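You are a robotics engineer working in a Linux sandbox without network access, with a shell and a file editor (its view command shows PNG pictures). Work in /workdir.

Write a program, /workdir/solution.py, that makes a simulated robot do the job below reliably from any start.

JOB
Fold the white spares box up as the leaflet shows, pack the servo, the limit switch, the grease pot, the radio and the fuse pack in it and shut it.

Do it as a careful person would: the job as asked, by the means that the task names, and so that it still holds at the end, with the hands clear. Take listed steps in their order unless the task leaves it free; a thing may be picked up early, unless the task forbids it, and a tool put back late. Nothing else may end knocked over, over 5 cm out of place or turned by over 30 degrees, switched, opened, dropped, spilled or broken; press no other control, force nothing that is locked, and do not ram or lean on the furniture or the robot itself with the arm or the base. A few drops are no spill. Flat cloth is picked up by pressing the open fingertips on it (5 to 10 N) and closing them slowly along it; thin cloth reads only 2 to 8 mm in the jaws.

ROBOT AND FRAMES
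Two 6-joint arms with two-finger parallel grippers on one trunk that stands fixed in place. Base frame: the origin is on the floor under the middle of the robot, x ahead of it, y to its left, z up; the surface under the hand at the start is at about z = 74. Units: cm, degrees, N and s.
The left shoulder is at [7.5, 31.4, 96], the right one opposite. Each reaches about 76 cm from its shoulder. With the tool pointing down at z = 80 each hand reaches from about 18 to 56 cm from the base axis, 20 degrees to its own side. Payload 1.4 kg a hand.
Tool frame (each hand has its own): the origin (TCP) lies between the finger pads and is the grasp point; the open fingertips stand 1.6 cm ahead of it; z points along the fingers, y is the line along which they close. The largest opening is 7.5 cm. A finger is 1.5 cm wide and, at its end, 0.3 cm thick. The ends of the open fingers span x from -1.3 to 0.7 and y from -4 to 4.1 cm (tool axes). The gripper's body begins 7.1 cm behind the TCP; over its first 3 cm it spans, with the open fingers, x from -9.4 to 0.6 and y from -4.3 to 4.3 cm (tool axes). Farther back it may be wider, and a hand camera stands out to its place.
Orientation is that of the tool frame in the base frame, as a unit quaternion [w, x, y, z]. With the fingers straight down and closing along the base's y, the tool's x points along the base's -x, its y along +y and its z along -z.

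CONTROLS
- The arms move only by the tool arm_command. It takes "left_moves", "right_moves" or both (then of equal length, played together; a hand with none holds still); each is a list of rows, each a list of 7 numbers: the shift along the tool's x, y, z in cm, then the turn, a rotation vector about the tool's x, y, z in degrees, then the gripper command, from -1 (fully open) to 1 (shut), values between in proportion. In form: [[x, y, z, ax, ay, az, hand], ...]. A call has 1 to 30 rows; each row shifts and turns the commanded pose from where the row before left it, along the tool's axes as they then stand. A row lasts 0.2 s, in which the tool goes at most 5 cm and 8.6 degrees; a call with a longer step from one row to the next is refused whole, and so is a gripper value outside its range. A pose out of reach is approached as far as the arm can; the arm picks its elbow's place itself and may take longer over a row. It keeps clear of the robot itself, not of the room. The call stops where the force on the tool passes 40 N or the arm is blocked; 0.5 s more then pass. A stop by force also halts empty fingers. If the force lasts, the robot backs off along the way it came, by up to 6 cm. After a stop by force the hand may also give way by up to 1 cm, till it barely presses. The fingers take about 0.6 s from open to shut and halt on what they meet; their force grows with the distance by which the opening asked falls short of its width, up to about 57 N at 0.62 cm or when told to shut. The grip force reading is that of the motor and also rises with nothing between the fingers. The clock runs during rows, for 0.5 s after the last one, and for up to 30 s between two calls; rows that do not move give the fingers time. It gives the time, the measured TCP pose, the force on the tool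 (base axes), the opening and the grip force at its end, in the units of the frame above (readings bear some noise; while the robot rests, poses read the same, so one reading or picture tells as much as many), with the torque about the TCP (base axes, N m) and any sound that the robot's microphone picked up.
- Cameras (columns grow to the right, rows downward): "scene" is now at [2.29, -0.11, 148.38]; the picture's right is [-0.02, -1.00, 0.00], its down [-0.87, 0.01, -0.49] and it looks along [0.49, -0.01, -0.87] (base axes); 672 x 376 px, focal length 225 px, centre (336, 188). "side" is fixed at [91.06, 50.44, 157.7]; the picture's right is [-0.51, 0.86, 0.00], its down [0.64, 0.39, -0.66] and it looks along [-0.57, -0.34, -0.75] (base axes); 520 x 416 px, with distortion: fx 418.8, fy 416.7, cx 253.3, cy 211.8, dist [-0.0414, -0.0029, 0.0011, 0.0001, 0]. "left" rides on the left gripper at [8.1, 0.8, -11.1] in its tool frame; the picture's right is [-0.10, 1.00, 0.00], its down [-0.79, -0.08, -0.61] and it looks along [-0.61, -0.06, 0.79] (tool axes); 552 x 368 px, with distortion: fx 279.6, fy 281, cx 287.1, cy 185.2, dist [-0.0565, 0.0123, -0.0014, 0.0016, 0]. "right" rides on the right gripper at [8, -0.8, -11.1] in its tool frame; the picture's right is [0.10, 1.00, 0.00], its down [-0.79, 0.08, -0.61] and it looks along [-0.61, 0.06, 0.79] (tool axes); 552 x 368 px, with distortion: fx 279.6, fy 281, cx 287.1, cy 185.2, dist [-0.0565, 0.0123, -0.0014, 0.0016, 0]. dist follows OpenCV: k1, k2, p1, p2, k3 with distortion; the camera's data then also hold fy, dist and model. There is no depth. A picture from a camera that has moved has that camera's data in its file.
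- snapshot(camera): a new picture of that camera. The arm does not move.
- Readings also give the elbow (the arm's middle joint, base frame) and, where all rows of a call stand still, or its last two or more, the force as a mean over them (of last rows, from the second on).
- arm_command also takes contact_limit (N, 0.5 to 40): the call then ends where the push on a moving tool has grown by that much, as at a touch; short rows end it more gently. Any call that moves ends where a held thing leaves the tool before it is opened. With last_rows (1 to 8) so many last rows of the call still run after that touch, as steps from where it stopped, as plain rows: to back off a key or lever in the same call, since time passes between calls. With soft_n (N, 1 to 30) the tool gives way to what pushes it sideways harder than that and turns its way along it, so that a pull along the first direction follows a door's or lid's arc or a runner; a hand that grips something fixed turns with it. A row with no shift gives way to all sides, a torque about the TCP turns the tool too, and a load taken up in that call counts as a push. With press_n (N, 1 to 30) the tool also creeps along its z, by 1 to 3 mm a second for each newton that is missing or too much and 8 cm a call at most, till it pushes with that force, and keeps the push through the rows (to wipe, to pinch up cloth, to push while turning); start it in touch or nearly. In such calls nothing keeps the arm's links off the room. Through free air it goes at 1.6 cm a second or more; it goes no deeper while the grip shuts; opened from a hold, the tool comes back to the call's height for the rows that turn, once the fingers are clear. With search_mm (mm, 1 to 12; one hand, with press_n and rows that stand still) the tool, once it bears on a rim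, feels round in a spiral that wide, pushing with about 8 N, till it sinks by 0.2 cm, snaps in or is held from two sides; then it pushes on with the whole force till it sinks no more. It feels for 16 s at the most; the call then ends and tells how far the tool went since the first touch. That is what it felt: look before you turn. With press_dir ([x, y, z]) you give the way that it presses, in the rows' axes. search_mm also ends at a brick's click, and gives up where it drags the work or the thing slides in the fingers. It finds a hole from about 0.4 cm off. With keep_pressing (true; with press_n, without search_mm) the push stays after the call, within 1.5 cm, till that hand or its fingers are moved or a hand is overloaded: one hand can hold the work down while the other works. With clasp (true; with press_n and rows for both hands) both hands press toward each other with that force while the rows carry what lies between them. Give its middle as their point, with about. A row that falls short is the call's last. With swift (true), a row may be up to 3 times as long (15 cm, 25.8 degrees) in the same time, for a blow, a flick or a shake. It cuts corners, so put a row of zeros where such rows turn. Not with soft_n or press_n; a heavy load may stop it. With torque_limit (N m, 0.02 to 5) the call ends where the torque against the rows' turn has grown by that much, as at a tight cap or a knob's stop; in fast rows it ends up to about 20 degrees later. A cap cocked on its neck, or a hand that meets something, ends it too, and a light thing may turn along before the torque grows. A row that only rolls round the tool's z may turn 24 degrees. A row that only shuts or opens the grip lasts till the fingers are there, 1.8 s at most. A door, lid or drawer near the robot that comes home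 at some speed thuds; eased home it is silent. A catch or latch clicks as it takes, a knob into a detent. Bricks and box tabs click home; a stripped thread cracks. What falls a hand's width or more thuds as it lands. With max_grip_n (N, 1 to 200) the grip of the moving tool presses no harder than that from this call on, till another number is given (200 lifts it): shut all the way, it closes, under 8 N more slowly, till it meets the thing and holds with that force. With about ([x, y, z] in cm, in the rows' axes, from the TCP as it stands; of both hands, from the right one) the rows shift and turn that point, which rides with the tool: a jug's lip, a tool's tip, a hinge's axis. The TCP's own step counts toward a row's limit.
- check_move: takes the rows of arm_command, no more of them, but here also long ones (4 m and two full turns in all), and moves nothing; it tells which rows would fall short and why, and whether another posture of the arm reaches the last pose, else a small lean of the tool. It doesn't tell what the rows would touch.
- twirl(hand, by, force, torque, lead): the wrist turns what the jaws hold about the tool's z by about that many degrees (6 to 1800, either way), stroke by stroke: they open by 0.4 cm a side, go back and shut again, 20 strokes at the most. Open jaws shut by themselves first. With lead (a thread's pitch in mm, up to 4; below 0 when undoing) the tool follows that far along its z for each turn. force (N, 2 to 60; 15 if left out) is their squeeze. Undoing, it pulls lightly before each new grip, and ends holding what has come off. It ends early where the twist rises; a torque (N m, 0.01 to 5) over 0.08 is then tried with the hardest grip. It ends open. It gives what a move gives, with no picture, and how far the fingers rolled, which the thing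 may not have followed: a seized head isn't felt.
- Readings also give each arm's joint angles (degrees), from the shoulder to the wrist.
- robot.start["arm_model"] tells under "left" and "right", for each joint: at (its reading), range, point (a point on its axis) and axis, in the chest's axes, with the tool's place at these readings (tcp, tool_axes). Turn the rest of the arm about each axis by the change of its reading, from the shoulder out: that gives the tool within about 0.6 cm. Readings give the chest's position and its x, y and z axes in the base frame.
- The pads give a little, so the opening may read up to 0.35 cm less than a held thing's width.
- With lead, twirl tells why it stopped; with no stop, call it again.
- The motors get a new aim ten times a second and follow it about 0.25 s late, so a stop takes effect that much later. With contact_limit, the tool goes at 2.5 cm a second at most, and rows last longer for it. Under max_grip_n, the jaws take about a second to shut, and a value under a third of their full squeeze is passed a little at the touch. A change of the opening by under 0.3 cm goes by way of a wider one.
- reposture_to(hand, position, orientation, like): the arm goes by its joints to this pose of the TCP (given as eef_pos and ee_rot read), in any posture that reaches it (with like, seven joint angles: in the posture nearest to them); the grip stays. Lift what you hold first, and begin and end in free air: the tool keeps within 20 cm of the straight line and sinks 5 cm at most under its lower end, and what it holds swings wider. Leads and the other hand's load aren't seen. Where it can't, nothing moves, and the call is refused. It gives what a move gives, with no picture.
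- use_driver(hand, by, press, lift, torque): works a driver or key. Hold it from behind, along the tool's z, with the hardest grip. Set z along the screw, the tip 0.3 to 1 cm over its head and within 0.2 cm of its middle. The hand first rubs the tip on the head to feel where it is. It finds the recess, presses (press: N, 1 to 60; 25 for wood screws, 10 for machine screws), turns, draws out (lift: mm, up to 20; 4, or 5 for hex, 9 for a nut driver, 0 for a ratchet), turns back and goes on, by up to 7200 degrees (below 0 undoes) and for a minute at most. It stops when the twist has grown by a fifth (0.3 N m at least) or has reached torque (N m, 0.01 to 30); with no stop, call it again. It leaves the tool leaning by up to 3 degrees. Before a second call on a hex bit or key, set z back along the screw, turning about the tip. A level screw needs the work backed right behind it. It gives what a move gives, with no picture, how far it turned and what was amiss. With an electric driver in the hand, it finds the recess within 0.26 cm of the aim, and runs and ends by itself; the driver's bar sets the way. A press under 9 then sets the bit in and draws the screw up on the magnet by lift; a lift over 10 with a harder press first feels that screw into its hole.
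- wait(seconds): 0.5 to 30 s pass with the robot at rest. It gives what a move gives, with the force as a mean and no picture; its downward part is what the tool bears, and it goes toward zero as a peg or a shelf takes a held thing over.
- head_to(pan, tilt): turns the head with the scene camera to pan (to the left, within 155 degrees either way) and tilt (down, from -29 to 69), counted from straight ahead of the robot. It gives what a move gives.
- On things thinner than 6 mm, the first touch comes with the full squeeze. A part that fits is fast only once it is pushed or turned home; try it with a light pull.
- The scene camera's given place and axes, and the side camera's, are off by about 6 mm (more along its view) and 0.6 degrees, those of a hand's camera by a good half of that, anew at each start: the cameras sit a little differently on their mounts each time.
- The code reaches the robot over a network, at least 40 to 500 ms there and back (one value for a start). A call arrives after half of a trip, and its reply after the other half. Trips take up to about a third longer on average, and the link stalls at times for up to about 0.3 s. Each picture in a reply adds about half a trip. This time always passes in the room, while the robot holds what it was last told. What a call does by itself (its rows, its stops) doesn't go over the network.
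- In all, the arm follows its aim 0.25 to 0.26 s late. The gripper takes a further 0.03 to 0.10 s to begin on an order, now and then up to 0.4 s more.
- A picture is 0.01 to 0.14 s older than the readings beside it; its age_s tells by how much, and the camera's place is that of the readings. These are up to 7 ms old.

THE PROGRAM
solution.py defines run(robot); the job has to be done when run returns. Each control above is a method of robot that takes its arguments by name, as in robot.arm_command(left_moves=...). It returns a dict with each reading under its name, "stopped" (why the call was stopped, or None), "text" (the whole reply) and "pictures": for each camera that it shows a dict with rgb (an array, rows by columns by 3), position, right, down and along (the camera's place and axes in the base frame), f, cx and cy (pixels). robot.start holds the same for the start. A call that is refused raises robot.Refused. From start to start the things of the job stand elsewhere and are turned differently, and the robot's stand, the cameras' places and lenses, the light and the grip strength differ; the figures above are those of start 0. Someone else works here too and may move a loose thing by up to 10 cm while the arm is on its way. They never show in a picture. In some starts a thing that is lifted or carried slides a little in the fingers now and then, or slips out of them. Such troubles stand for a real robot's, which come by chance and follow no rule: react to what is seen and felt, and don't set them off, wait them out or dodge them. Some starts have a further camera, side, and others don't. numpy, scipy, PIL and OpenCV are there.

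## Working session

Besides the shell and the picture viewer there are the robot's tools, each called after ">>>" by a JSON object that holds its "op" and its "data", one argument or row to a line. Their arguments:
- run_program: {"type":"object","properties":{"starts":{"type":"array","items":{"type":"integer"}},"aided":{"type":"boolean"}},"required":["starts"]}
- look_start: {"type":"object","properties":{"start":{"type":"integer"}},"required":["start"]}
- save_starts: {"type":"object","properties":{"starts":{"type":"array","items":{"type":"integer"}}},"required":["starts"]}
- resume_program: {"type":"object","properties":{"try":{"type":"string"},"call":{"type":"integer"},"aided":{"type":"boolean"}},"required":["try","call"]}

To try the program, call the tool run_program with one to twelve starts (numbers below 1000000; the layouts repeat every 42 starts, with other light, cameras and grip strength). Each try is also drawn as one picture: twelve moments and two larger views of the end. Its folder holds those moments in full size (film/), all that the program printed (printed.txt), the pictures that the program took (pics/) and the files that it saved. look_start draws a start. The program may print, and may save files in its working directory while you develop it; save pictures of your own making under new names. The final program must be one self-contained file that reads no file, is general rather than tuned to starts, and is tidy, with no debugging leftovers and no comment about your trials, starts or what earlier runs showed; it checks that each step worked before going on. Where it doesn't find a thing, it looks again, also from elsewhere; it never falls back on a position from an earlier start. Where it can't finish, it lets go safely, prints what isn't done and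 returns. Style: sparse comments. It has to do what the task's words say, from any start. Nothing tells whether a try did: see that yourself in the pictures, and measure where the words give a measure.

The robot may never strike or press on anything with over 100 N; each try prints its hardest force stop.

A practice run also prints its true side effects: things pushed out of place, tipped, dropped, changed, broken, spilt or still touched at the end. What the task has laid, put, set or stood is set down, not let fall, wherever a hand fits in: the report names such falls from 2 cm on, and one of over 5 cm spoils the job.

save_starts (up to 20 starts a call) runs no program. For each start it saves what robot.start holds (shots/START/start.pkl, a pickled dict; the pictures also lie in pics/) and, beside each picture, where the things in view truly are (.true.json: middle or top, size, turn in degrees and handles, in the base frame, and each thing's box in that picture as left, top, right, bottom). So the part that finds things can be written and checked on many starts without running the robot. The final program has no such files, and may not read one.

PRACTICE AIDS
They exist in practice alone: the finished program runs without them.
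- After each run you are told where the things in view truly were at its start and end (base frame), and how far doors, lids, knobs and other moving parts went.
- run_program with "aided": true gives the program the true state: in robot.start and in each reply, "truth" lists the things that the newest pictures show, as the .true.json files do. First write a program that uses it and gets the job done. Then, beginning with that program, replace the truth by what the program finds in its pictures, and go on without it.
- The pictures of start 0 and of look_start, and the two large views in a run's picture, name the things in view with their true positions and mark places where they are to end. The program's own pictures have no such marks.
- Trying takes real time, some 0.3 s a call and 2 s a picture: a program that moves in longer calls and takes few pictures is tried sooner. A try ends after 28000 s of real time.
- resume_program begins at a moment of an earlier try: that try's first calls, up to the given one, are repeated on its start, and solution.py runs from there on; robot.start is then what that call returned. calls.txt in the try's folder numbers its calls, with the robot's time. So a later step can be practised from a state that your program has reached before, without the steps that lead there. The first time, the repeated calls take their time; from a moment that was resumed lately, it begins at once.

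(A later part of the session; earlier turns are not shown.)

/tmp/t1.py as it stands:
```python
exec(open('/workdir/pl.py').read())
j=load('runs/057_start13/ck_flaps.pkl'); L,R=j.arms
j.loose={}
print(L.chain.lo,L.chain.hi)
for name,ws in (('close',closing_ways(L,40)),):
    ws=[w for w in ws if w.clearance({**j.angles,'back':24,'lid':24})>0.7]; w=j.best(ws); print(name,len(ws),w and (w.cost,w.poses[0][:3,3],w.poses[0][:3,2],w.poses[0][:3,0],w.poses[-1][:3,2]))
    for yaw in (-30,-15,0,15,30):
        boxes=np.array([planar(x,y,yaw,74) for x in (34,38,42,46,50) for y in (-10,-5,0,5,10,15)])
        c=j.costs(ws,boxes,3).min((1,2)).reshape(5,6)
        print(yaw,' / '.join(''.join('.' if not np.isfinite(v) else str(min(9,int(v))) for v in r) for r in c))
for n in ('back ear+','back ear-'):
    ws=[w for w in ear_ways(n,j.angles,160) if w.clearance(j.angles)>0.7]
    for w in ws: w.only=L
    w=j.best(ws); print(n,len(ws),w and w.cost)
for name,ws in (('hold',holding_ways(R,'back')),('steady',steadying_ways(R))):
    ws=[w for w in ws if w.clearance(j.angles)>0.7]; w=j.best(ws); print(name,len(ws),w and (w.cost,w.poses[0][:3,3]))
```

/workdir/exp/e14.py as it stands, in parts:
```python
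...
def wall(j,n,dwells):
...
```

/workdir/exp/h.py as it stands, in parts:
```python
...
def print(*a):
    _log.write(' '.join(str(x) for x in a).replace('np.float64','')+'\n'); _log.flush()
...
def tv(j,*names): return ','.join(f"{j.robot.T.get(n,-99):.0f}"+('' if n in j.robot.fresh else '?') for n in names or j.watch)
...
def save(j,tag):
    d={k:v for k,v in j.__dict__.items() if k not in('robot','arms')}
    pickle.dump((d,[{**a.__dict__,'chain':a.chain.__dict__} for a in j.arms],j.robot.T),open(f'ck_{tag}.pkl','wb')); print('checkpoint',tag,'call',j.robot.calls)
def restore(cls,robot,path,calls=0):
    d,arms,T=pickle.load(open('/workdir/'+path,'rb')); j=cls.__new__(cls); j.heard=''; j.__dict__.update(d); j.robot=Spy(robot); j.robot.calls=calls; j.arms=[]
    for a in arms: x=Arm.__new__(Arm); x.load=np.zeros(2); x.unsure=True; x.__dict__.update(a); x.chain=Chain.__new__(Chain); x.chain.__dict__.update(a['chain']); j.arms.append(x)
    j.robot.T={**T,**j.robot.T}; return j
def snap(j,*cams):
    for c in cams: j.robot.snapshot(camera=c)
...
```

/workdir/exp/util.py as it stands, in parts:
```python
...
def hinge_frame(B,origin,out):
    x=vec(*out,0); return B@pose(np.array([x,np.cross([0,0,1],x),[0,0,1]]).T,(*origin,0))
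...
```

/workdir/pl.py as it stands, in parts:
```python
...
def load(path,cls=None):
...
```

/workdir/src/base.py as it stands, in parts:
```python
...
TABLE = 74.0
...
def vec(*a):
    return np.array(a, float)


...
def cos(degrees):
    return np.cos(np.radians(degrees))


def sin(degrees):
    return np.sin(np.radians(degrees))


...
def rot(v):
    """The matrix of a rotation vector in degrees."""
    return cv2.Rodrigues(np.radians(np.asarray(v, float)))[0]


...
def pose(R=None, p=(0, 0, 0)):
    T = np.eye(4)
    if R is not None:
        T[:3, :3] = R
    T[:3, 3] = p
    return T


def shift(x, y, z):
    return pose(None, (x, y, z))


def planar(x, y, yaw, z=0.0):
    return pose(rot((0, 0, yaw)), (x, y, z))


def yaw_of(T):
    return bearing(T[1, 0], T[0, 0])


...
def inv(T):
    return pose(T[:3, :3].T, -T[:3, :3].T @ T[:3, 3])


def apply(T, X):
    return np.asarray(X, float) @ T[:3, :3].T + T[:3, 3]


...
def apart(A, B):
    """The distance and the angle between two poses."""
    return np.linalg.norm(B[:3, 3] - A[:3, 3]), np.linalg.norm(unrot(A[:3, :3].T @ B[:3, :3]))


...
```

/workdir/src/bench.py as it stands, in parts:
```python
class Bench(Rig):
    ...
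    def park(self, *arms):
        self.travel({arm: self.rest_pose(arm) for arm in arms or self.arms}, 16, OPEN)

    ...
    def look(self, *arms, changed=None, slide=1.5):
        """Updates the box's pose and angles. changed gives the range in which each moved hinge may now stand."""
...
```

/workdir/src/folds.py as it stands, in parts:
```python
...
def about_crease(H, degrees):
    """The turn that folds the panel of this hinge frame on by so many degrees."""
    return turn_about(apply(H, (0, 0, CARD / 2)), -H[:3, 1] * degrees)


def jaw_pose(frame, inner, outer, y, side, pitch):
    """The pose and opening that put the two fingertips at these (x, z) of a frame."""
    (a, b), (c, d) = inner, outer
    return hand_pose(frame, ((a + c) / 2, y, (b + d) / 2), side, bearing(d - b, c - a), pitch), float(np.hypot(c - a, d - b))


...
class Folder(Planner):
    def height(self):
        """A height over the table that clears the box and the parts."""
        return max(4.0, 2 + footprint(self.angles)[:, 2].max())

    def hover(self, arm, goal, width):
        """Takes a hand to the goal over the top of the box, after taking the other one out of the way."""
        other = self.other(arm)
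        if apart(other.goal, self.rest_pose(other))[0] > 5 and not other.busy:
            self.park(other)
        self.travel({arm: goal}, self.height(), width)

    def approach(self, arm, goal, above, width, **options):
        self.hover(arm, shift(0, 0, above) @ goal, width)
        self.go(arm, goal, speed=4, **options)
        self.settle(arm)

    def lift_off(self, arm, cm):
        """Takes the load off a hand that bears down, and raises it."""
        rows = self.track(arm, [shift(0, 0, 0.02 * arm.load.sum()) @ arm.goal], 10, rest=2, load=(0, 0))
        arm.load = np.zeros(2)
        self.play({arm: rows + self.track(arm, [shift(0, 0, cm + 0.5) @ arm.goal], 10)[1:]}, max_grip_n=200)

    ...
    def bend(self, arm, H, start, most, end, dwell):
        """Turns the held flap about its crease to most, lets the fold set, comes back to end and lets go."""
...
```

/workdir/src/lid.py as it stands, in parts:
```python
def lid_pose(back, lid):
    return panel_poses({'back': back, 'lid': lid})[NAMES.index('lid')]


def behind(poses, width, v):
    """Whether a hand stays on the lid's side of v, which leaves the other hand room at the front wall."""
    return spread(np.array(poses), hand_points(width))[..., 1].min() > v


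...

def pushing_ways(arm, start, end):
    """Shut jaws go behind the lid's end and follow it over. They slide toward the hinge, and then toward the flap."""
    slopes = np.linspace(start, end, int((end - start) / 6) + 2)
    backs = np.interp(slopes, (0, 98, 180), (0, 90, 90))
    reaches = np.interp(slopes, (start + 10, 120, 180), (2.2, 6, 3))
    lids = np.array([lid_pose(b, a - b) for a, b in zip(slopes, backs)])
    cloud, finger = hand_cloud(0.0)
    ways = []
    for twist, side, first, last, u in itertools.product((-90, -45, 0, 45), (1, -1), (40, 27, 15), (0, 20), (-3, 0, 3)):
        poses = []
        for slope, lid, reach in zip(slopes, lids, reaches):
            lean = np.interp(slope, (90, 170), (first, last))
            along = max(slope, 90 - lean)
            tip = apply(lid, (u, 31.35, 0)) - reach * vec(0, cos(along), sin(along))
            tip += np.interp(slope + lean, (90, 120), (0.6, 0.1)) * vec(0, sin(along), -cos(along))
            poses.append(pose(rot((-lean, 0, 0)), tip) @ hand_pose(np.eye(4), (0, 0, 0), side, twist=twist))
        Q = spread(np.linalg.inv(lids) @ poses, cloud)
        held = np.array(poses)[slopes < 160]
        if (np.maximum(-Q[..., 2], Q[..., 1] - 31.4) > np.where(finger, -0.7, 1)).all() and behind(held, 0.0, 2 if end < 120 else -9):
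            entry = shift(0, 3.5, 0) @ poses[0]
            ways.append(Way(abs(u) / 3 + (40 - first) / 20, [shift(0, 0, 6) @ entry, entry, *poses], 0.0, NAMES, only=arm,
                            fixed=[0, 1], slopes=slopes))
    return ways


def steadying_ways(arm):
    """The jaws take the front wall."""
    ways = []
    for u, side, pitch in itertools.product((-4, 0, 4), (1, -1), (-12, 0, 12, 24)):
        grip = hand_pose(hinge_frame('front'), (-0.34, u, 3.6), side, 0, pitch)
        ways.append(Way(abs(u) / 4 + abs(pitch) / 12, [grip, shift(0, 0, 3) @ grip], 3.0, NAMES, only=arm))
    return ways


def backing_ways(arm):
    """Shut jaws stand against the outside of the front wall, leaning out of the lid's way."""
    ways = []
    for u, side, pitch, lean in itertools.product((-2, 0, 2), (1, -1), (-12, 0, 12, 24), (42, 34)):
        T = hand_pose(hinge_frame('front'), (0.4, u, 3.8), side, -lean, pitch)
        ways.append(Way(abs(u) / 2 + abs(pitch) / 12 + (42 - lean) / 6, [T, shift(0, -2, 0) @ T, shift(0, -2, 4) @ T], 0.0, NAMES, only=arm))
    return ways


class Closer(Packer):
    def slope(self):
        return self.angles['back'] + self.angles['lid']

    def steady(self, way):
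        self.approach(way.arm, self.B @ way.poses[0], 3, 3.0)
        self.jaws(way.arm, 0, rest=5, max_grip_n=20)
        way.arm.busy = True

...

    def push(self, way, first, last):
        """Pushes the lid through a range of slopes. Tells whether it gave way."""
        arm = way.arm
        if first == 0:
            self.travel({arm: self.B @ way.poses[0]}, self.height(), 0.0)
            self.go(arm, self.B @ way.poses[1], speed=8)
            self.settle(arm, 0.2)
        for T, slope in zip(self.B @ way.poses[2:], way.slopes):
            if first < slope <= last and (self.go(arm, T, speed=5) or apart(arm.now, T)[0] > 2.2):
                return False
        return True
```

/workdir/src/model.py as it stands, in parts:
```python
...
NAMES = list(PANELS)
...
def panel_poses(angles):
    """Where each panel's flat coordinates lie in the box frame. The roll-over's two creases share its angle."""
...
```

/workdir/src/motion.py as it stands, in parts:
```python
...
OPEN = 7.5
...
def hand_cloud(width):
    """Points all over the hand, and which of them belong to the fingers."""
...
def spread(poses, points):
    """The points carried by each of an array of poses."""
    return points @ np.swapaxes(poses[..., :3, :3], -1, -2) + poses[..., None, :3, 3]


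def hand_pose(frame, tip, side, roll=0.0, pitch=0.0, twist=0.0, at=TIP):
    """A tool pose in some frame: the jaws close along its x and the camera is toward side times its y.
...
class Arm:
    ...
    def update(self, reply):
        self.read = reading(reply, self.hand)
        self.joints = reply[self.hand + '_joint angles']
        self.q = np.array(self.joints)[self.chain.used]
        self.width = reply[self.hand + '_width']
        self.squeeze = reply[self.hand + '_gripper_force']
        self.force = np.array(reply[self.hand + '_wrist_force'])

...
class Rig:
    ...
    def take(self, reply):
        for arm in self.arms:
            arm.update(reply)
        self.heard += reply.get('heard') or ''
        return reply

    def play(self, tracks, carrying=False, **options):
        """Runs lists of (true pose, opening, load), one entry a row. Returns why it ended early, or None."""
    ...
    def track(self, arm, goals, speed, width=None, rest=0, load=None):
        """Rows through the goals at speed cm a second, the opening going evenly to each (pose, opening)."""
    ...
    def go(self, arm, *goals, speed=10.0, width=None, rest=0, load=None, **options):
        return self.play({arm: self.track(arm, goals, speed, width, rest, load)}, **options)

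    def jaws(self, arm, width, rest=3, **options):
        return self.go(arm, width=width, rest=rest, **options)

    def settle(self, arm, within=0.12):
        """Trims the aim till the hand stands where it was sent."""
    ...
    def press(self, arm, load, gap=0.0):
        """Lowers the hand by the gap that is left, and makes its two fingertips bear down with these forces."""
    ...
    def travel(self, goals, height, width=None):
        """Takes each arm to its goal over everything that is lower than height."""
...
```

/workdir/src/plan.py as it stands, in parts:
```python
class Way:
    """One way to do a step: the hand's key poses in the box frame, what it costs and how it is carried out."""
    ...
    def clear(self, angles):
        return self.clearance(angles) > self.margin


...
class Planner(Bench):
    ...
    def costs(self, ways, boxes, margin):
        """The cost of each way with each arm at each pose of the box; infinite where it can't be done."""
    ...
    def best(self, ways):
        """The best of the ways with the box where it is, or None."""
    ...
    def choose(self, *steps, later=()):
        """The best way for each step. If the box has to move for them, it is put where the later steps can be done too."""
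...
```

```bash
cd /workdir; cat src/items.py; cat pl.py t1.py
```

```text
HOLD = np.array([(-7.3, -6.8), (7.3, 7.7)])  # the part of the floor that the wings and the flap leave free


def picking_ways(name, P, square=True):
    """Grips on a part that lies at P in the box frame. Square ones are fit for carrying it."""
    ways = []
    for twist, pitch in itertools.product(range(0, 360, 15), (-15, 0, 12, 24, 33, 41, 45, 50)):
        across = abs(sin(twist)) > 0.7 or name == 'grease pot'
        skew = 0 if name == 'grease pot' else abs(wrap(twist, 90))
        if square and (skew or pitch > 41) or name == 'radio' and abs(sin(twist)) < 0.4:
            continue
        grip = hand_pose(np.eye(4), (0, 0, 1.05 + 0.4 * (pitch > 45)), 1, 0, pitch, twist, at=vec(0.1, 0, 0.9 + 0.7 * (pitch > 45)))
        span = PARTS[name][2][int(across)]
        cost = abs(pitch) / 12 + skew / 8 + 2 * (across == (name == 'limit switch'))
        ways.append(Way(cost, [shift(0, 0, 3.5) @ P @ grip, P @ grip], OPEN if skew else min(span + 2.2, OPEN), [name],
                        grip=grip, span=span, kind=(pitch, across)))
    return ways


def packing_ways(name, pick, packed, angles, end):
    """Places on the floor for a part in this grip. The pot goes in the middle, the others in the corners at that end."""
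    ways, width = [], round(pick.span + 0.6, 1)
    cloud, finger = hand_cloud(width)
    middle = shift(0, 0.4 + 0.9 * end, 0)
    for yaw in range(0, 360, 30 if name == 'grease pot' else 90):
        turned = planar(0, 0, yaw, CARD)
        rim = apply(turned, outline(name))
        low, high = HOLD - (rim[:, :2].min(0), rim[:, :2].max(0))
        grid = np.array(list(itertools.product(*np.linspace(low, high, 21).T)))
        places = np.array([shift(u, v, 0) @ turned for u, v in grid])
        gap = gap_to(packed, spread(places, np.r_[outline(name), outline(name) / 2, apply(pick.grip, cloud[finger])]))
        if name == 'grease pot':
            cost = 1.5 * np.linalg.norm(grid - middle[:2, 3], axis=1)
        else:
            cost = 1.5 * (high[0] - np.abs(grid[:, 0]) + np.abs(grid[:, 1] - (high if end > 0 else low)[1]))
        cost += 8 * np.maximum(0.7 - gap, 0)
        tried = (Way(pick.cost + cost[i], [places[i] @ pick.grip, shift(0, 0, 7.5) @ places[i] @ pick.grip], width,
                     only=pick.arm, margin=0.3, pick=pick, place=places[i]) for i in np.argsort(cost)[:120] if gap[i] > 0.15)
        ways += itertools.islice((way for way in tried if way.clear(angles)), 2)
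    return ways


def stowed(name, P):
    """Whether a part at this pose of the box frame lies inside, out of the way of the wings and the flap."""
    body = apply(P, outline(name) * (*np.divide(PARTS[name][0][:2], PARTS[name][2]), 1))
    return (np.abs(body[:, :2] - (0, 0.5)) < (7.9, 8.2)).all()


class Packer(Folder):
    def __init__(self, robot):
        super().__init__(robot)
        self.packed = {}

    def overviews(self):
        """Pictures of the table, from the head and then from the hands."""
        self.park()
        yield self.picture()
        for k, arm in itertools.product(range(4), self.arms):
            x, y = (self.B[:2, 3], (40, 30 * arm.side), (55, 20 * arm.side), (50, 50 * arm.side))[k]
            heading = bearing(y - arm.chain.points[0, 1], x - arm.chain.points[0, 0])
            goal = hand_pose(np.eye(4), (x, y, TABLE + 18), 1, 0, 30, heading + 90)
            if arm.room(goal[None])[0] > 3:
                self.travel({arm: goal}, 12, OPEN)
                yield self.picture(arm)
                self.park(arm)

    def spot(self, name, wrong=()):
        """Searches the table and the box for a part, but not at the wrong places."""
        areas = [(apply(self.B, middle), reach) for middle, reach in (((0, 0, 0), 60), ((0, 0, CARD), 12), ((0, 22, CARD), 14))]
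        for picture in self.overviews():
            merit, P = max((sight_part(picture, name, *area, 0.3, wrong) for area in areas), key=lambda found: found[0])
            if merit > 0.52:
                return P
        raise Trouble(f'the {name} was not found')

    def close_look(self, arm, name, P):
        merit, P = sight_part(self.picture(arm), name, P[:3, 3], 12, 0.15)
        return P if merit > 0.55 else None

    def picks(self, name, square=True):
        """The grips on a part that are in reach, the best of each kind for each arm."""
        ways = [w for w in picking_ways(name, inv(self.B) @ self.loose[name], square) if w.clearance(self.angles) > 0.5]
        table = self.costs(ways, self.B[None], 3 if square else 0.5)[0]
        found = {}
        for j, k in zip(*np.unravel_index(np.argsort(table, None), table.shape)):
            if np.isfinite(table[j, k]) and (k, ways[j].kind) not in found:
                found[k, ways[j].kind] = Way(**{**vars(ways[j]), 'arm': self.arms[k], 'cost': table[j, k]})
        return list(found.values())

    def grasp(self, name, pick):
        """Looks at the part from just above it and shuts the jaws on it. Tells whether they hold it."""
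        arm, P = pick.arm, self.loose.pop(name)
        self.hover(arm, shift(0, 0, 3.5) @ P @ pick.grip, pick.width)
        seen = self.close_look(arm, name, P)
        if seen is None:
            return False
        turn = 0 if name == 'grease pot' else wrap(yaw_of(seen) - yaw_of(P), 180)
        self.loose[name] = seen = planar(*seen[:2, 3], yaw_of(P) + turn, P[2, 3])
        if apart(seen, P)[0] > 1.5 or abs(turn) > 12:
            return False
        self.go(arm, shift(0, 0, 2.2) @ seen @ pick.grip, speed=5)
        self.settle(arm, 0.2)
        if not self.go(arm, seen @ pick.grip, speed=4):
            self.settle(arm, 0.2)
            self.jaws(arm, 0, rest=6, max_grip_n=30)
            if arm.width > 1.4:
                return True
        self.let_go(arm, pick.width)
        return False

    def free_move(self, arm, name):
        """A short move for a held part, to a free place within easy reach."""
        P, rim = self.loose[name], apply(self.B, footprint(self.angles))

        def fitness(move):
            path = spread(np.array([shift(*s * move) @ P for s in (0.25, 0.5, 0.75, 1)]), outline(name))
            free = min(self.part_gap(path, [name]).min(), np.linalg.norm(path[:, ::2, None] - rim, axis=-1).min(),
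                       path[..., 0].min() - self.edge, path[..., 1].min() - self.bounds[0][1] + 5)
            free = min(free, Way(0, [inv(self.B) @ shift(*move) @ arm.goal], OPEN).clearance(self.angles))
            radius = np.linalg.norm((P[:3, 3] + move - arm.chain.points[0])[:2])
            return 20 * min(free, 1) + 2 * min(free, 4) + min(arm.room((shift(*move) @ arm.goal)[None])[0], 3) - abs(radius - 42)

        return max((r * vec(cos(a), sin(a), 0) for r in (2, 4, 8, 12) for a in range(0, 360, 20)), key=fitness)

    def draw_nearer(self, name):
        """Shifts a part that no square grip reaches."""
        picks = self.picks(name, False)
        if not picks:
            raise Trouble(f'the {name} is out of reach')
        arm = picks[0].arm
        if self.grasp(name, picks[0]):
            move, start = self.free_move(arm, name), arm.goal
            self.go(arm, *[shift(*(s * move + (0, 0, up))) @ start for s, up in ((0.15, 0.8), (1, 0.8), (1, 0))], speed=5, rest=2)
            self.let_go(arm, min(arm.width + 2, OPEN), 3.5)
            self.look(arm)
            self.note_part(name, self.close_look(arm, name, shift(*move) @ self.loose[name]))

    def note_part(self, name, P):
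        """Counts a part that was seen at P as packed or loose."""
        self.loose.pop(name, None)
        if P is not None and stowed(name, inv(self.B) @ P):
            self.packed[name] = inv(self.B) @ P
        elif P is not None:
            self.loose[name] = P

    def lower_in(self, way):
        """Lowers a held part to its place on the floor. Tells whether it got there."""
        arm, goal = way.arm, self.B @ way.poses[0]
        self.go(arm, shift(0, 0, 5.8) @ goal, speed=6)
        self.settle(arm, 0.2)
        for above in (2.8, 1.2, -0.1):
            if self.go(arm, shift(0, 0, above) @ goal, speed=4) or arm.width < 1.4:
                return False
            if arm.force[2] > 12:
                return (arm.now - goal)[2, 3] < 1.3
            if above > 2:
                self.settle(arm, 0.15)
        return True

    def take_stock(self, picture, reach):
        """Updates where the packed parts lie. Returns those that the picture shows."""
        sightings = {name: sight_part(picture, name, (self.B @ P)[:3, 3], reach, 0.2) for name, P in self.packed.items()}
        seen = {name: inv(self.B) @ P for name, (merit, P) in sightings.items() if merit > 0.8}
        self.packed.update(seen)
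        return seen

    def stow(self, name, way):
        """Carries the held part into the box and sets it down."""
        arm = way.arm
        del self.loose[name]
        for attempt in range(4):
            self.travel({arm: self.B @ way.poses[1]}, self.height() + 0.6)
            if arm.width < 1.4:
                break
            self.take_stock(self.look(arm).views[0].picture, 8)
            better = self.best(self.places_for(name, way.pick)) or way
            if apart(better.place, way.place)[0] > 0.8 or apart(better.place, way.place)[1] > 1:
                way = better
                self.travel({arm: self.B @ way.poses[1]}, self.height() + 0.6)
            if self.lower_in(way):
                break
        if arm.width > 1.4:
            self.jaws(arm, arm.width + 1.0, rest=3)
        self.go(arm, shift(0, 0, 7) @ arm.goal, speed=6)
        self.jaws(arm, OPEN, rest=2, max_grip_n=200)
        self.look(arm)
        self.note_part(name, self.close_look(arm, name, self.B @ way.place))

    def places_for(self, name, pick):
        end = -1 if pick.arm is self.front_arm() else 1
        if name != 'grease pot' and sum(end * T[1, 3] > 2.5 for T in self.packed.values()) > 1:
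            end = -end
        return packing_ways(name, pick, self.packed, self.angles, end)

    def packing_way(self, name):
        """The best way to pick a part up and put it in, or None."""
        ways = [way for pick in self.picks(name) for way in self.places_for(name, pick)]
        goal = self.better_place([ways]) if ways and not self.best(ways) else None
        if goal is not None:
            self.slide_box(goal)
        return self.best(ways)

    def pack(self, name):
        wrong = []
        for _ in range(8):
            if name not in self.loose:
                self.note_part(name, self.spot(name, wrong))
            if name in self.packed:
                return
            before, way = self.loose[name], self.packing_way(name)
            if not way:
                self.draw_nearer(name)
            elif self.grasp(name, way.pick):
                self.stow(name, way)
            elif name not in self.loose:
                wrong.append(before[:2, 3])
            if name in self.packed:
                return
        raise Trouble(f'the {name} could not be packed')
import sys,os
os.chdir('/tmp')
for f in 'base model track scene motion calib bench parts plan folds items lid job'.split():
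    if os.path.exists(f'/workdir/src/{f}.py'): exec(compile(open(f'/workdir/src/{f}.py').read(),f,'exec'))
import pickle,time
np.set_printoptions(precision=2, suppress=True, linewidth=200)
def load(path,cls=None):
    cls=cls or Folder
    d,arms,T=pickle.load(open('/workdir/'+path,'rb')); j=cls.__new__(cls); j.__dict__.update(d); j.arms=[]
    for a in arms: x=Arm.__new__(Arm); x.load=np.zeros(2); x.unsure=True; x.__dict__.update(a); x.chain=Chain.__new__(Chain); x.chain.__dict__.update(a['chain']); j.arms.append(x)
    j.T=T
    def slide(goal): print('slide',j.B[:2,3],yaw_of(j.B),'->',goal[:2,3],yaw_of(goal)); j.B=goal
    j.slide_box=slide
    return j
exec(open('/workdir/pl.py').read())
j=load('runs/065_start13/ck_overbent.pkl',Packer); L,R=j.arms
S={'hoist':hoisting_ways(L,j.angles),'push1':pushing_ways(L,8,104),'steady':steadying_ways(R),'push2':pushing_ways(L,45,180),'back':backing_ways(R)}
S={k:[w for w in v if w.clear(j.angles)] for k,v in S.items()}
print({k:len(v) for k,v in S.items()})
j.loose={}; j.edge=0
for k,ws in S.items():
    print(k)
    for yaw in (-45,-30,-15,0,15,30):
        row=''
        for y in (-12,-6,0,6,12):
            boxes=np.array([planar(x,y,yaw,TABLE) for x in range(30,54,3)])
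            c=j.costs(ws,boxes,4).min((1,2))
            row+=''.join('.' if not np.isfinite(x) else str(min(int(x),9)) for x in c)+'  '
        print(f'{yaw:4d}',row)
```

```bash
cd /workdir; cp -r src old/src_069; python3 - <<'E'
s=open('src/lid.py').read()
a=s.index('def pushing_ways'); b=s.index('def steadying_ways')
new='''def fingertip_path(angles, slopes, leans, reaches):
    """The lid's poses at these slopes, and the (x, z) from the back crease of a fingertip that pushes it."""
    backs = np.interp(slopes, (slopes[0], max(98, slopes[0] + 25)), (angles['back'], 90))
    lids = np.array([lid_pose(b, a - b) for a, b in zip(slopes, backs)])
    along = np.radians(np.maximum(slopes, 90 - leans))
    out, off = np.c_[np.cos(along), np.sin(along)], np.c_[np.sin(along), -np.cos(along)]
    ends = spread(lids, vec(0, 31.35, 0)[None])[:, 0, 1:] - (9.15, 0)
    return lids, ends - reaches[:, None] * out + np.interp(slopes + leans, (90, 120, 190), (0.6, 0.3, 0.15))[:, None] * off


def pushing_way(cost, arm, poses, slopes, lids, **details):
    """A way along these poses, begun from behind the lid, if no more than a fingertip touches the lid."""
    cloud, finger = hand_cloud(0.0)
    Q = spread(np.linalg.inv(lids) @ poses, cloud)
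    entry = shift(0, 3.5, 0) @ poses[0]
    fits = (np.maximum(-Q[..., 2], Q[..., 1] - 31.4) > np.where(finger, -0.7, 1)).all()
    return [Way(cost, [shift(0, 0, 6) @ entry, entry, *poses], 0.0, NAMES, only=arm, fixed=[0, 1], slopes=slopes, **details)] * int(fits)


def raising_ways(arm, angles):
    """Shut jaws go under the lid's end and follow it up, till the back wall stands."""
    start = angles['back'] + angles['lid'] - 2
    slopes = np.linspace(start, 104, int((104 - start) / 6) + 2)
    ways = []
    for lean in (40, 27, 15):
        lids, tips = fingertip_path(angles, slopes, np.full(len(slopes), lean), np.interp(slopes, (start + 10, 120), (2.2, 6)))
        for twist, side, u in itertools.product((-90, -45, 0, 45), (1, -1), (-3, 0, 3)):
            poses = [pose(rot((-lean, 0, 0)), (u, x + 9.15, z)) @ hand_pose(np.eye(4), (0, 0, 0), side, twist=twist) for x, z in tips]
            ways += pushing_way(abs(u) / 3 + (40 - lean) / 20, arm, poses, slopes, lids) if behind(poses, 0.0, 2) else []
    return ways


def closing_ways(arm, angles):
    """One fingertip follows the lid over and slides toward its hinge; the other one opens out to stand behind the back wall."""
    start, H = angles['back'] + angles['lid'] - 2, hinge_frame('back')
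    slopes = np.r_[np.linspace(start, 158, int((158 - start) / 6) + 2), 164, 170, 178]
    ways = []
    for first in (40, 27, 15):
        leans = np.interp(slopes, (80, 125), (first, 33))
        lids, tips = fingertip_path(angles, slopes, leans, np.interp(slopes, (50, 90, 118, 158), (2.2, 4.5, 12, 11.3)))
        others = tips + np.interp(slopes, (90, 118), (0.01, 6.9))[:, None] * np.c_[cos(leans), -sin(leans)]
        others[slopes >= 158] = 0.3, 3.7
        for y, side, pitch in itertools.product((-3, 0, 3), (1, -1), (-12, 0, 12, 24)):
            poses, widths = zip(*[jaw_pose(H, a, b, y, side, pitch) for a, b in zip(tips, others)])
            ways += pushing_way(abs(y) / 2 + abs(pitch) / 12 + (40 - first) / 20, arm, poses, slopes, lids, widths=widths)
    return ways


def guiding_ways(arm, angles):
    """Shut jaws stand against the outside of the front wall, then bend the flap in over it, then bear on the lid."""
    H = hinge_frame('front')
    flaps = [panel_poses({'back': 90, 'lid': slope - 90, 'flap': flap})[NAMES.index('flap')]
             for slope, flap in ((158, min(angles['flap'], 85)), (159, 106), (170, 106))]
    face = [apply(inv(H) @ T, (0, 33.65, -0.25))[[0, 2]] for T in flaps]
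    tips = [(2.4, 8), (2.4, 3.8), (0.4, 3.8), (3.2, face[0][1] + 0.6), *face, (0.6, 7), (0, 10), (-2.6, 9), (-2.6, 5.2)]
    ways = []
    for y, side, pitch, lean in itertools.product((-2, 0, 2), (1, -1), (-12, 0, 12, 24), (42, 34)):
        poses = [hand_pose(H, (x, y, z), side, -lean, pitch) for x, z in tips]
        ways.append(Way(abs(y) / 2 + abs(pitch) / 12 + (42 - lean) / 6, poses, 0.0, NAMES, only=arm))
    return ways


'''
s=s[:a]+new+s[b:]
a=s.index('def backing_ways'); b=s.index('class Closer')
s=s[:a]+s[b:]
a=s.index('    def push(self')
s=s[:a]+'''    def push(self, way, first, last):
        """Pushes the lid through a range of slopes. Tells whether it gave way."""
        arm, widths = way.arm, getattr(way, 'widths', 0 * way.slopes)
        if first == 0:
            self.travel({arm: self.B @ way.poses[0]}, self.height(), widths[0])
            self.go(arm, self.B @ way.poses[1], speed=8)
            self.settle(arm, 0.2)
        goals = [(T, w) for T, w, slope in zip(self.B @ way.poses[2:], widths, way.slopes) if first < slope <= last]
        for k in range(0, len(goals), 2):
            if self.go(arm, *goals[k:k + 2], speed=5) or apart(arm.now, arm.goal)[0] > 2.2:
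                return False
        return True
'''
open('src/lid.py','w').write(s)
E
grep -n "^def sin\|^def cos" -A2 src/base.py
cat > t1.py <<'E'
exec(open('/workdir/pl.py').read())
j=load('runs/068_start13/ck_raised.pkl',Packer); L,R=j.arms
print(j.B[:2,3],yaw_of(j.B),j.angles)
A=dict(j.angles,flap=70)
S={'raise':(raising_ways(L,dict(A,back=11,lid=0)),dict(A,back=11,lid=0)),'close':(closing_ways(L,A),A),'close2':(closing_ways(L,dict(A,back=65,lid=45)),dict(A,back=65,lid=45)),'guide':(guiding_ways(R,A),A)}
S={k:[w for w in v if w.clear(a)] for k,(v,a) in S.items()}
print({k:len(v) for k,v in S.items()})
j.loose={}; j.edge=0
for k,ws in S.items():
    print(k)
    for yaw in (-45,-30,-15,0,15,30):
        row=''
        for y in (-12,-6,0,6,12):
            boxes=np.array([planar(x,y,yaw,TABLE) for x in range(30,54,3)])
            c=j.costs(ws,boxes,4).min((1,2))
            row+=''.join('.' if not np.isfinite(x) else str(min(int(x),9)) for x in c)+'  '
        print(f'{yaw:4d}',row)
E
python3 t1.py
```

```text
29:def cos(degrees):
30-    return np.cos(np.radians(degrees))
31-
--
33:def sin(degrees):
34-    return np.sin(np.radians(degrees))
35-
[34.45  1.43] -10.727615194063661 {'front': np.float64(89.16485617075305), 'roll': np.float64(178.48198205135697), 'back': np.float64(41.34527237511672), 'lid': np.float64(0.06663452082447652), 'flap': np.float64(103.88896995927766), 'side+': np.float64(91.74275208147557), 'front ear+': np.float64(90.0), 'back ear+': np.float64(81.21266908349017), 'wing+': np.float64(100.87894136643656), 'side-': np.float64(86.14943113592463), 'front ear-': np.float64(90.09393505641188), 'back ear-': np.float64(92.70391406473978), 'wing-': np.float64(93.65743604576073)}
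{'raise': 12, 'close': 0, 'close2': 0, 'guide': 48}
raise
 -45 ........  ........  ........  ........  ........  
 -30 ........  ........  ........  ........  ........  
 -15 00001...  0001....  012.....  2.......  ........  
   0 00000001  00000001  00000012  000012..  0123....  
  15 .3100000  ..100000  .3100000  .3100000  .3100000  
  30 .....210  ....3100  .....200  ....3100  ....3100  
closeTraceback (most recent call last):
  File "/workdir/t1.py", line 15, in <module>
    c=j.costs(ws,boxes,4).min((1,2))
    return umr_minimum(a, axis, None, out, keepdims, initial, where)
ValueError: zero-size array to reduction operation minimum which has no identity
```

```bash
cd /workdir; python3 - <<'E'
s=open('src/lid.py').read()
a=s.index('def pushing_way('); b=s.index('def raising_ways')
s=s[:a]+'''def pushing_way(cost, arm, poses, widths, slopes, lids):
    """A way along these poses, begun from behind the lid, if no more than a fingertip touches the lid."""
    for T, width, lid, slope in zip(poses, widths, lids, slopes):
        cloud, finger = hand_cloud(round(width, 1))
        Q = apply(inv(lid) @ T, cloud)
        if slope < 120 and (np.maximum(-Q[:, 2], Q[:, 1] - 31.4) < np.where(finger, -0.7, 1)).any():
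            return []
    entry = shift(0, 3.5, 0) @ poses[0]
    return [Way(cost, [shift(0, 0, 6) @ entry, entry, *poses], 0.0, NAMES, only=arm, fixed=[0, 1], slopes=slopes, widths=widths)]


'''+s[b:]
s=s.replace("arm, poses, slopes, lids) if behind","arm, poses, 0 * slopes, slopes, lids) if behind")
s=s.replace("arm, poses, slopes, lids, widths=widths)","arm, poses, widths, slopes, lids)")
s=s.replace("""        arm, widths = way.arm, getattr(way, 'widths', 0 * way.slopes)
""","""        arm = way.arm
""").replace("self.height(), widths[0])","self.height(), way.widths[0])").replace("way.poses[2:], widths, way","way.poses[2:], way.widths, way")
open('src/lid.py','w').write(s)
E
python3 t1.py
```

```text
[34.45  1.43] -10.727615194063661 {'front': np.float64(89.16485617075305), 'roll': np.float64(178.48198205135697), 'back': np.float64(41.34527237511672), 'lid': np.float64(0.06663452082447652), 'flap': np.float64(103.88896995927766), 'side+': np.float64(91.74275208147557), 'front ear+': np.float64(90.0), 'back ear+': np.float64(81.21266908349017), 'wing+': np.float64(100.87894136643656), 'side-': np.float64(86.14943113592463), 'front ear-': np.float64(90.09393505641188), 'back ear-': np.float64(92.70391406473978), 'wing-': np.float64(93.65743604576073)}
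{'raise': 12, 'close': 66, 'close2': 72, 'guide': 48}
raise
 -45 ........  ........  ........  ........  ........  
 -30 ........  ........  ........  ........  ........  
 -15 00001...  0001....  012.....  2.......  ........  
   0 00000001  00000001  00000012  000012..  0123....  
  15 .3100000  ..100000  .3100000  .3100000  .3100000  
  30 .....210  ....3100  .....200  ....3100  ....3100  
close
 -45 46......  35......  35......  36......  5.......  
 -30 12235...  12234...  22235...  22347...  3335....  
 -15 00111223  01111224  11112234  11222246  2222235.  
   0 00000112  00000011  00000111  00011112  11111222  
  15 42100011  .4200001  .3100000  42100000  52100011  
  30 ..311100  ...41100  ....4100  ...43100  ..431100  
close2
 -45 2235....  1223....  12236...  22235...  2234....  
 -30 011223..  0111224.  0111224.  1112224.  1122235.  
 -15 00011122  00001122  00001122  00011122  00111122  
   0 00000112  00000011  00000001  00000001  00000011  
  15 21000011  21000001  21000000  31000000  21000000  
  30 .3210000  .3210000  .3210000  .4210000  ..210000  
guide
 -45 ...31000  ...21000  ...21000  ...21000  ...21000  
 -30 ..210000  .5200000  .5200000  .5200000  .4200000  
 -15 31000000  31000000  21000000  21000000  21000000  
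   0 00000001  00000000  00000000  00000000  00000001  
  15 00001112  00000112  00000112  00000112  00000112  
  30 0111224.  00111236  00111236  0011223.  0011223.  
```

```bash
cd /workdir; sed -i 's/(159, 106), (170, 106))/(159, 112), (170, 110))/' src/lid.py; cat >> src/lid.py <<'E'

    def tuck_flap(self, push, guide):
        """Brings the lid over and its flap in behind the front wall, and presses it home."""
        back, front, poses = push.arm, guide.arm, self.B @ guide.poses
        self.hover(front, poses[0], 0.0)
        self.go(front, poses[1], speed=6)
        self.settle(front, 0.2)
        self.go(front, poses[2], speed=3)
        self.settle(front)
        front.busy = True
        if self.push(push, 0, 158):
            self.settle(back, 0.2)
            self.go(front, poses[1], poses[0], poses[3], speed=8)
            self.settle(front, 0.2)
            self.go(front, poses[4], poses[5], speed=3)
            for arm in (front, back, front):
                self.settle(arm, 0.2)
            down = list(zip(self.B @ push.poses[-3:], push.widths[-3:]))
            self.play({back: self.track(back, down[:2], 3), front: self.track(front, [poses[6]], 2.5)})
            self.settle(front, 0.2)
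            self.go(back, down[2], speed=3)
E
cat > exp/e40.py <<'E'
@guarded
def run(robot):
    j=restore(Closer,robot,'runs/068_start13/ck_raised.pkl',1056); L,R=j.arms
    for a in j.arms: a.update(j.robot.last); a.busy=False
    j.watch=('top','back','lid','flap','wing+')
    H=hinge_frame('front')
    ws=[Way(abs(p)/12,[hand_pose(H,(-0.4,0,5.4),1,0,p,t),hand_pose(H,(-0.4,0,9),1,0,p,t)],OPEN,NAMES,only=R) for t in (90,-90) for p in (0,12)]
    w=j.best(ws); j.approach(R,j.B@w.poses[0],2,OPEN)
    for f in (8,15): j.press(R,(f,f),0.2*(f==8)); j.take(j.robot.wait(seconds=5))
    j.lift_off(R,6); j.look(R)
    H=hinge_frame('flap',j.angles); a0=j.angles['flap']; ws=[]
    for side,pitch in itertools.product((1,-1),(-12,0,12,24)):
        g=about_crease(H,a0-90)@hand_pose(H,(0,0,1.8),side,0,pitch)
        ws.append(Way(abs(pitch)/12,[g@shift(0,0,-4),g]+[about_crease(H,t-a0)@g for t in (60,10)],3.0,NAMES))
    w=j.best(ws); a=w.arm; print(a.hand)
    j.hover(a,j.B@w.poses[0],3.0); j.go(a,j.B@w.poses[1],speed=4); j.settle(a); j.jaws(a,0,rest=4,max_grip_n=200)
    j.bend(a,H,a0,10,65,5); j.look(a,changed={'flap':(30,105)}); j.park(); j.look(changed={'back':(20,80),'lid':(-10,40)}); snap(j,'side')
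    save(j,'springy')
E
./b2 exp/e40.py
```

```text
(no output)
```

>>> {"op": "resume_program", "data": {
  "try": "068",
  "call": 1056,
  "aided": true
}}

```text
refused: try: one of 058_start13, 059_start13, 060_start13, 061_start13, 062_start13, 063_start13, 064_start13, 065_start13, 066_start13, 067_start13, 068_start13, 069_start13
```

```bash
cd /workdir; ./lg; tail -22 $(ls -d runs/* | tail -1)/trace.txt
```

```text
/workdir/runs/069_start13
   ♪ 1064 ['heard: click, click']
[1074 281r] look right  B=(34.6,1.4,-10.4) true(35.4,1.3,-11) back=42/40 lid=0/3? flap=104/103? wing+=101/99? wing-=93/96 share 0.74
110 89,87,92,40?,17,103
130 89,87,92,40?,34,103
145 89,87,92,40?,52,103
160 89,87,92,40?,64,103
170 89,87,92,40?,75,103
180 89,87,92,40?,84,103
checkpoint pressed call 1120
89,87,92,40?,67,103
1099 push<<module>          89,87,92,40?,28,103 |l p-0.1,3.8,14.98 e-0.1,0.4,0.1 w0.01 g40 F-7,5,-0 |r p0.2,-9.5,3.75 e0.2,0.1,-0.1 w0.03 g41 F-1,-1,1 
1100 push<<module>          89,87,92,40?,34,103 |l p0.1,2.6,14.55 e0.1,0.4,0.1 w0.01 g40 F-7,4,-0 
1102 push<<module>          89,87,92,40?,40,103 |l p0.1,1.4,13.94 e0.1,0.3,0.0 w0.01 g40 F-8,6,-0 
1103 push<<module>          89,87,92,40?,46,103 |l p0.1,0.4,13.42 e0.1,0.3,0.2 w0.01 g40 F-6,6,-1 
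1104 push<<module>          89,87,92,40?,52,103 |l p0.0,-0.7,12.60 e0.0,0.3,0.2 w0.01 g41 F-7,7,-1 
1106 push<<module>          89,87,92,40?,58,103 |l p0.0,-1.6,11.68 e0.0,0.3,0.2 w0.01 g41 F-6,6,-0 
1107 push<<module>          89,87,92,40?,64,103 |l p0.1,-2.7,10.66 e0.1,0.1,0.2 w0.01 g40 F-9,7,-0 
1109 <module><_run_code     89,87,92,40?,64,103 |r p0.8,-16.4,9.38 e0.8,0.1,-0.4 w0.03 g41 F0,1,-3 
1110 push<<module>          89,87,92,40?,70,103 |l p0.1,-3.4,9.59 e0.1,0.2,0.3 w0.01 g40 F-8,6,-0 |r p0.5,-16.5,9.42 e0.5,0.0,-0.4 w0.03 g41 F1,0,-4 
1111 push<<module>          89,87,92,40?,75,103 |l p0.2,-4.2,8.40 e0.2,0.1,0.3 w0.01 g40 F-7,6,1 
1113 push<<module>          89,87,92,40?,81,103 |l p0.0,-4.6,7.01 e0.0,0.2,0.3 w0.01 g40 F-3,4,2 
1114 push<<module>          89,87,92,40?,84,103 |l p-0.0,-4.8,6.19 e-0.0,0.3,0.9 w0.01 g40 F-3,6,10 
1116 press<<module>         89,87,92,40?,84,103 |l p-0.0,-4.8,6.09 e-0.0,0.3,1.3 w0.01 g40 F-2,6,17 
1117 press<<module>         89,87,92,40?,91,103 |l p0.0,-4.8,4.82 e0.0,0.3,-0.2 w0.01 g41 F1,1,3 
1118 press<<module>         89,87,92,40?,91,103 |l p0.0,-4.9,4.62 e0.0,0.3,-0.1 w0.01 g40 F-0,-0,4 
1119 press<<module>         89,87,92,40?,92,103 |l p0.0,-4.9,4.45 e0.0,0.3,-0.1 w0.01 g40 F-2,3,4 
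1120 press<<module>         89,87,92,40?,92,103 |l p0.0,-4.8,4.41 e0.0,0.3,-0.0 w0.01 g40 F-4,3,7 
1121 <module><_run_code     89,87,92,40?,92,103 |l p0.0,-4.8,4.40 e0.0,0.3,-0.0 w0.01 g40 F-1,2,8 |r p0.5,-16.5,9.51 e0.5,0.1,-0.3 w0.03 g41 F3,1,-1 
1123 lift_off<<module>      89,87,92,40?,92,103 |l p0.0,-4.9,4.56 e0.0,0.2,-0.0 w0.01 g40 F-0,2,-1 
1125 <module><_run_code     89,87,92,40?,85,103 |l p0.3,-5.2,7.20 e0.3,-0.1,-0.4 w0.01 g40 F1,0,-3 
1127 <module><_run_code     89,87,92,40?,68,103 |l p0.5,-5.2,13.28 e0.5,-0.0,-0.3 w0.01 g40 F2,-1,-3 
1128 <module><_run_code     89,87,92,40?,67,103 |l p0.2,-5.0,13.52 e0.2,0.2,-0.1 w0.01 g40 F3,-1,-2 
```

>>> {"op": "resume_program", "data": {
  "try": "068_start13",
  "call": 1056,
  "aided": true
}}

```text
start 13: the program ran to its end; ended at 1817 s after 29 calls; force stops 0; side effects: none; picture: runs/070_start13/film.png
truly, at the start (base frame, cm): white spares box middle [41.7, 1.5, 74.1], turned 18.0 degrees; servo middle [62.0, -21.9, 75.0], turned 0.0 degrees; white spares box inside top [41.7, 1.7, 74.3], turned 18.0 degrees; limit switch middle [46.9, -24.4, 74.9], turned -113.0 degrees; grease pot middle [27.3, -25.6, 75.2], turned -82.0 degrees; radio middle [28.4, 48.6, 75.0], turned -118.0 degrees; fuse pack middle [50.3, 37.4, 75.1], turned 163.0 degrees; white spares box left front ear middle [34.8, -13.0, 74.1], turned to -0.0 degrees (shut 90.0, open 0.0); white spares box wall top middle [46.1, -12.2, 74.1], turned to -0.0 degrees (shut 90.0, open 0.0); white spares box inner wall middle [47.0, -14.8, 74.1], turned to 0.0 degrees (shut 90.0, open 0.0); white spares box front wall middle [45.3, -9.5, 74.1], turned to -0.0 degrees (shut 90.0, open 0.0); white spares box left side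 middle [31.2, -1.8, 74.1], turned to 0.0 degrees (shut 90.0, open 0.0); line sensor middle [34.0, -36.5, 75.8], turned -90.0 degrees; long spacer middle [45.0, -36.4, 76.3], turned -90.0 degrees; white spares box lid flap middle [31.6, 33.3, 74.1], turned to 0.0 degrees (shut 90.0, open 0.0); white spares box right front ear middle [55.9, -6.3, 74.1], turned to -0.0 degrees (shut 90.0, open 0.0)
truly, at the end (base frame, cm): white spares box middle [34.6, 1.4, 74.1], turned -12.0 degrees; servo middle [38.4, -3.3, 75.3], turned -13.0 degrees; white spares box inside top [34.7, 1.5, 74.3], turned -12.0 degrees; limit switch middle [29.4, -1.7, 75.2], turned -101.0 degrees; grease pot middle [34.3, 2.0, 75.5], turned -170.0 degrees; radio middle [38.0, 6.0, 75.3], turned 169.0 degrees; fuse pack middle [30.8, 7.0, 75.4], turned 79.0 degrees; battery cell middle [33.5, -48.0, 75.7], turned -90.0 degrees; gear motor middle [33.0, -54.5, 75.9], turned -90.0 degrees; battery cell middle [33.5, -42.5, 75.7], turned -90.0 degrees; white spares box lid flap middle [40.1, 26.5, 90.7], turned to 55.3 degrees (shut 90.0, open 0.0); line sensor middle [34.0, -36.5, 75.8], turned -90.0 degrees; parts board middle [38.5, -46.5, 75.0], turned -90.0 degrees; rover wheel middle [44.0, -55.5, 77.6], turned -172.0 degrees; long spacer middle [45.0, -49.0, 76.3], turned -90.0 degrees; long spacer middle [45.0, -44.8, 76.3], turned -90.0 degrees
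truly, parts that move: white spares box left front ear turns from 90 (shut) to 0 (open) degrees: -0 at the start, -0 to -0 on the way, -0 at the end; white spares box wall top turns from 90 (shut) to 0 (open) degrees: -0 at the start, -0 to 88.6 on the way, 87.2 at the end; white spares box inner wall turns from 90 (shut) to 0 (open) degrees: 0 at the start, 0 to 107.3 on the way, 91.9 at the end; white spares box front wall turns from 90 (shut) to 0 (open) degrees: -0 at the start, -0 to 89.8 on the way, 89.4 at the end; white spares box left side turns from 90 (shut) to 0 (open) degrees: 0 at the start, 0 to 89.1 on the way, 89.1 at the end; white spares box lid flap turns from 90 (shut) to 0 (open) degrees: 0 at the start, 0 to 103 on the way, 55.3 at the end; white spares box right front ear turns from 90 (shut) to 0 (open) degrees: -0 at the start, -0 to -0 on the way, -0 at the end; white spares box right side turns from 90 (shut) to 0 (open) degrees: 88.9 at the start, 88.7 to 89.1 on the way, 89.1 at the end
```

```bash
cd /workdir; ./lg; tail -22 $(ls -d runs/* | tail -1)/trace.txt
```

```text
/workdir/runs/070_start13
   ♪ 1061 ['heard: click, click']
[1068 25r] look right  B=(34.6,1.5,-10.4) true(35.4,1.4,-11) back=42/40 lid=0/3? flap=104/103 wing+=101/99? wing-=93/96? share 0.69
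left
[1082 57r] look left flap B=(33.8,1.8,-11.7) true(34.6,1.4,-12) back=41/39 lid=0/2 flap=58/55 wing+=101/99 wing-=93/96 share 0.73
[1084 62r] look  back,lid B=(33.6,1.5,-11.8) true(34.6,1.4,-12) back=40/39? lid=1/2? flap=56/55 wing+=101/99? wing-=94/96? share 0.68
checkpoint springy call 1085
1058 approach<<module>      71,40,3?,103,99? |r p-0.3,-8.9,5.62 e-0.3,-0.1,0.2 w7.46 g0 F-1,-0,3 
1059 settle<approach        71,40,3?,103,99? |r p-0.1,-8.8,5.30 e-0.1,-0.0,-0.1 w7.46 g0 F-4,-5,1 
1060 press<<module>         71,40,3?,103,99? |r p-0.0,-8.8,5.18 e-0.0,-0.0,0.1 w7.45 g0 F-5,-4,6 
1061 press<<module>         81,40,3,103?,99? |r p-0.2,-8.8,4.90 e-0.2,-0.0,0.1 w7.45 g0 F-1,4,21 click, click
1062 press<<module>         81,40,3,103?,99? |r p-0.2,-8.8,4.94 e-0.2,-0.0,-0.1 w7.45 g0 F-1,1,18 
1063 <module><_run_code     81,40,3,103?,99? |r p-0.2,-8.8,4.94 e-0.2,-0.0,-0.1 w7.45 g0 F-0,2,17 
1064 press<<module>         87,40,3,103?,99? |r p-0.4,-9.0,4.53 e-0.4,-0.3,-0.3 w7.45 g0 F2,4,30 
1065 <module><_run_code     89,40,3,103?,99? |r p-0.4,-9.0,4.52 e-0.4,-0.3,-0.3 w7.45 g0 F1,3,29 
1066 lift_off<<module>      87,40,3?,103?,99 |r p0.2,-8.6,10.94 e0.2,0.2,-0.4 w7.47 g0 F0,0,-3 
1069 travel<park            87?,40?,3?,103,99? |r p-0.4,-50.6,23.08 e0.2,-0.2,0.1 w7.47 g0 F5,-4,3 
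1070 travel<hover           87?,40,3,103,99 |l p-1.0,21.4,18.20 e-0.1,0.3,0.1 w3.00 g0 F-0,1,2 |r p-0.4,-50.5,23.07 e0.1,-0.1,0.1 w7.47 g0 F5,-4,1 
1071 <module><_run_code     87?,40,3,103,99 |l p-0.2,24.5,15.67 e-0.2,0.2,-0.2 w3.00 g0 F1,-1,0 
1072 settle<<module>        87?,40,3,103,99 |l p0.1,24.4,15.80 e0.1,0.0,-0.1 w3.00 g0 F-5,4,0 
1073 settle<<module>        87?,40,3,103,99 |l p0.1,24.4,15.78 e0.1,0.0,-0.1 w3.00 g0 F2,-2,1 
1074 settle<<module>        87?,40,3,103,99 |l p0.1,24.3,15.79 e0.1,-0.0,-0.1 w3.00 g0 F2,-2,0 
1075 <module><_run_code     87?,40,3,101,99 |l p-0.0,24.4,15.76 e-0.0,0.1,-0.1 w0.22 g53 F4,-4,-0 
1076 bend<<module>          87?,41,2,11,99 |l p-0.0,27.5,16.08 e-0.0,0.8,-0.1 w0.22 g53 F-6,-3,-1 
1077 bend<<module>          87?,42,2,9,99 |l p-0.0,27.2,16.33 e-0.0,0.5,0.1 w0.22 g53 F-5,-3,-1 
1078 bend<<module>          87?,41,2,60,99 |l p-0.1,24.9,16.72 e-0.1,-0.4,0.2 w0.22 g53 F-1,-0,0 
1079 let_go<bend            87?,39,2,55,99 |l p-0.1,25.2,16.74 e-0.1,-0.0,0.2 w2.51 g0 F-2,0,0 
1080 let_go<bend            87?,39,2,55,99 |l p0.4,25.3,20.82 e0.4,0.0,-0.2 w2.51 g0 F-0,-0,-2 
1083 travel<park            87?,39?,2?,55,99? |l p-17.9,43.9,22.64 e0.1,0.4,-0.4 w7.51 g0 F2,2,-1 
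```

```bash
cd /workdir; cat >> src/lid.py <<'E'
            self.go(front, *poses[7:10], speed=7)
            self.settle(front, 0.2)
            self.go(front, poses[10], speed=3)
            self.press(front, (2.5, 2.5))
            self.go(back, shift(0, 0, 6) @ self.B @ shift(0, 1.5, 0) @ inv(self.B) @ back.goal)
            self.take(self.robot.wait(seconds=10))
        front.busy = False
E
cat > exp/e41.py <<'E'
@guarded
def run(robot):
    j=restore(Closer,robot,'runs/070_start13/ck_springy.pkl',1085); L,R=j.arms
    for a in j.arms: a.update(j.robot.last); a.busy=False
    j.watch=('top','back','lid','flap','wing+')
    push,guide=j.choose(closing_ways(L,j.angles),guiding_ways(R,j.angles))
    go=j.go; n=[0]
    def go2(arm,*g,**k):
        r=go(arm,*g,**k)
        if g and R.busy and j.robot.T['lid']>20: snap(j,'side')
        return r
    j.go=go2
    j.tuck_flap(push,guide)
    j.lift_off(R,6); snap(j,'right','side'); print(tv(j))
    j.take(j.robot.wait(seconds=20)); snap(j,'right'); print(tv(j))
    j.park(); j.take(j.robot.wait(seconds=30)); snap(j,'side','scene'); print(tv(j))
E
./b2 exp/e41.py
```

```text
(no output)
```

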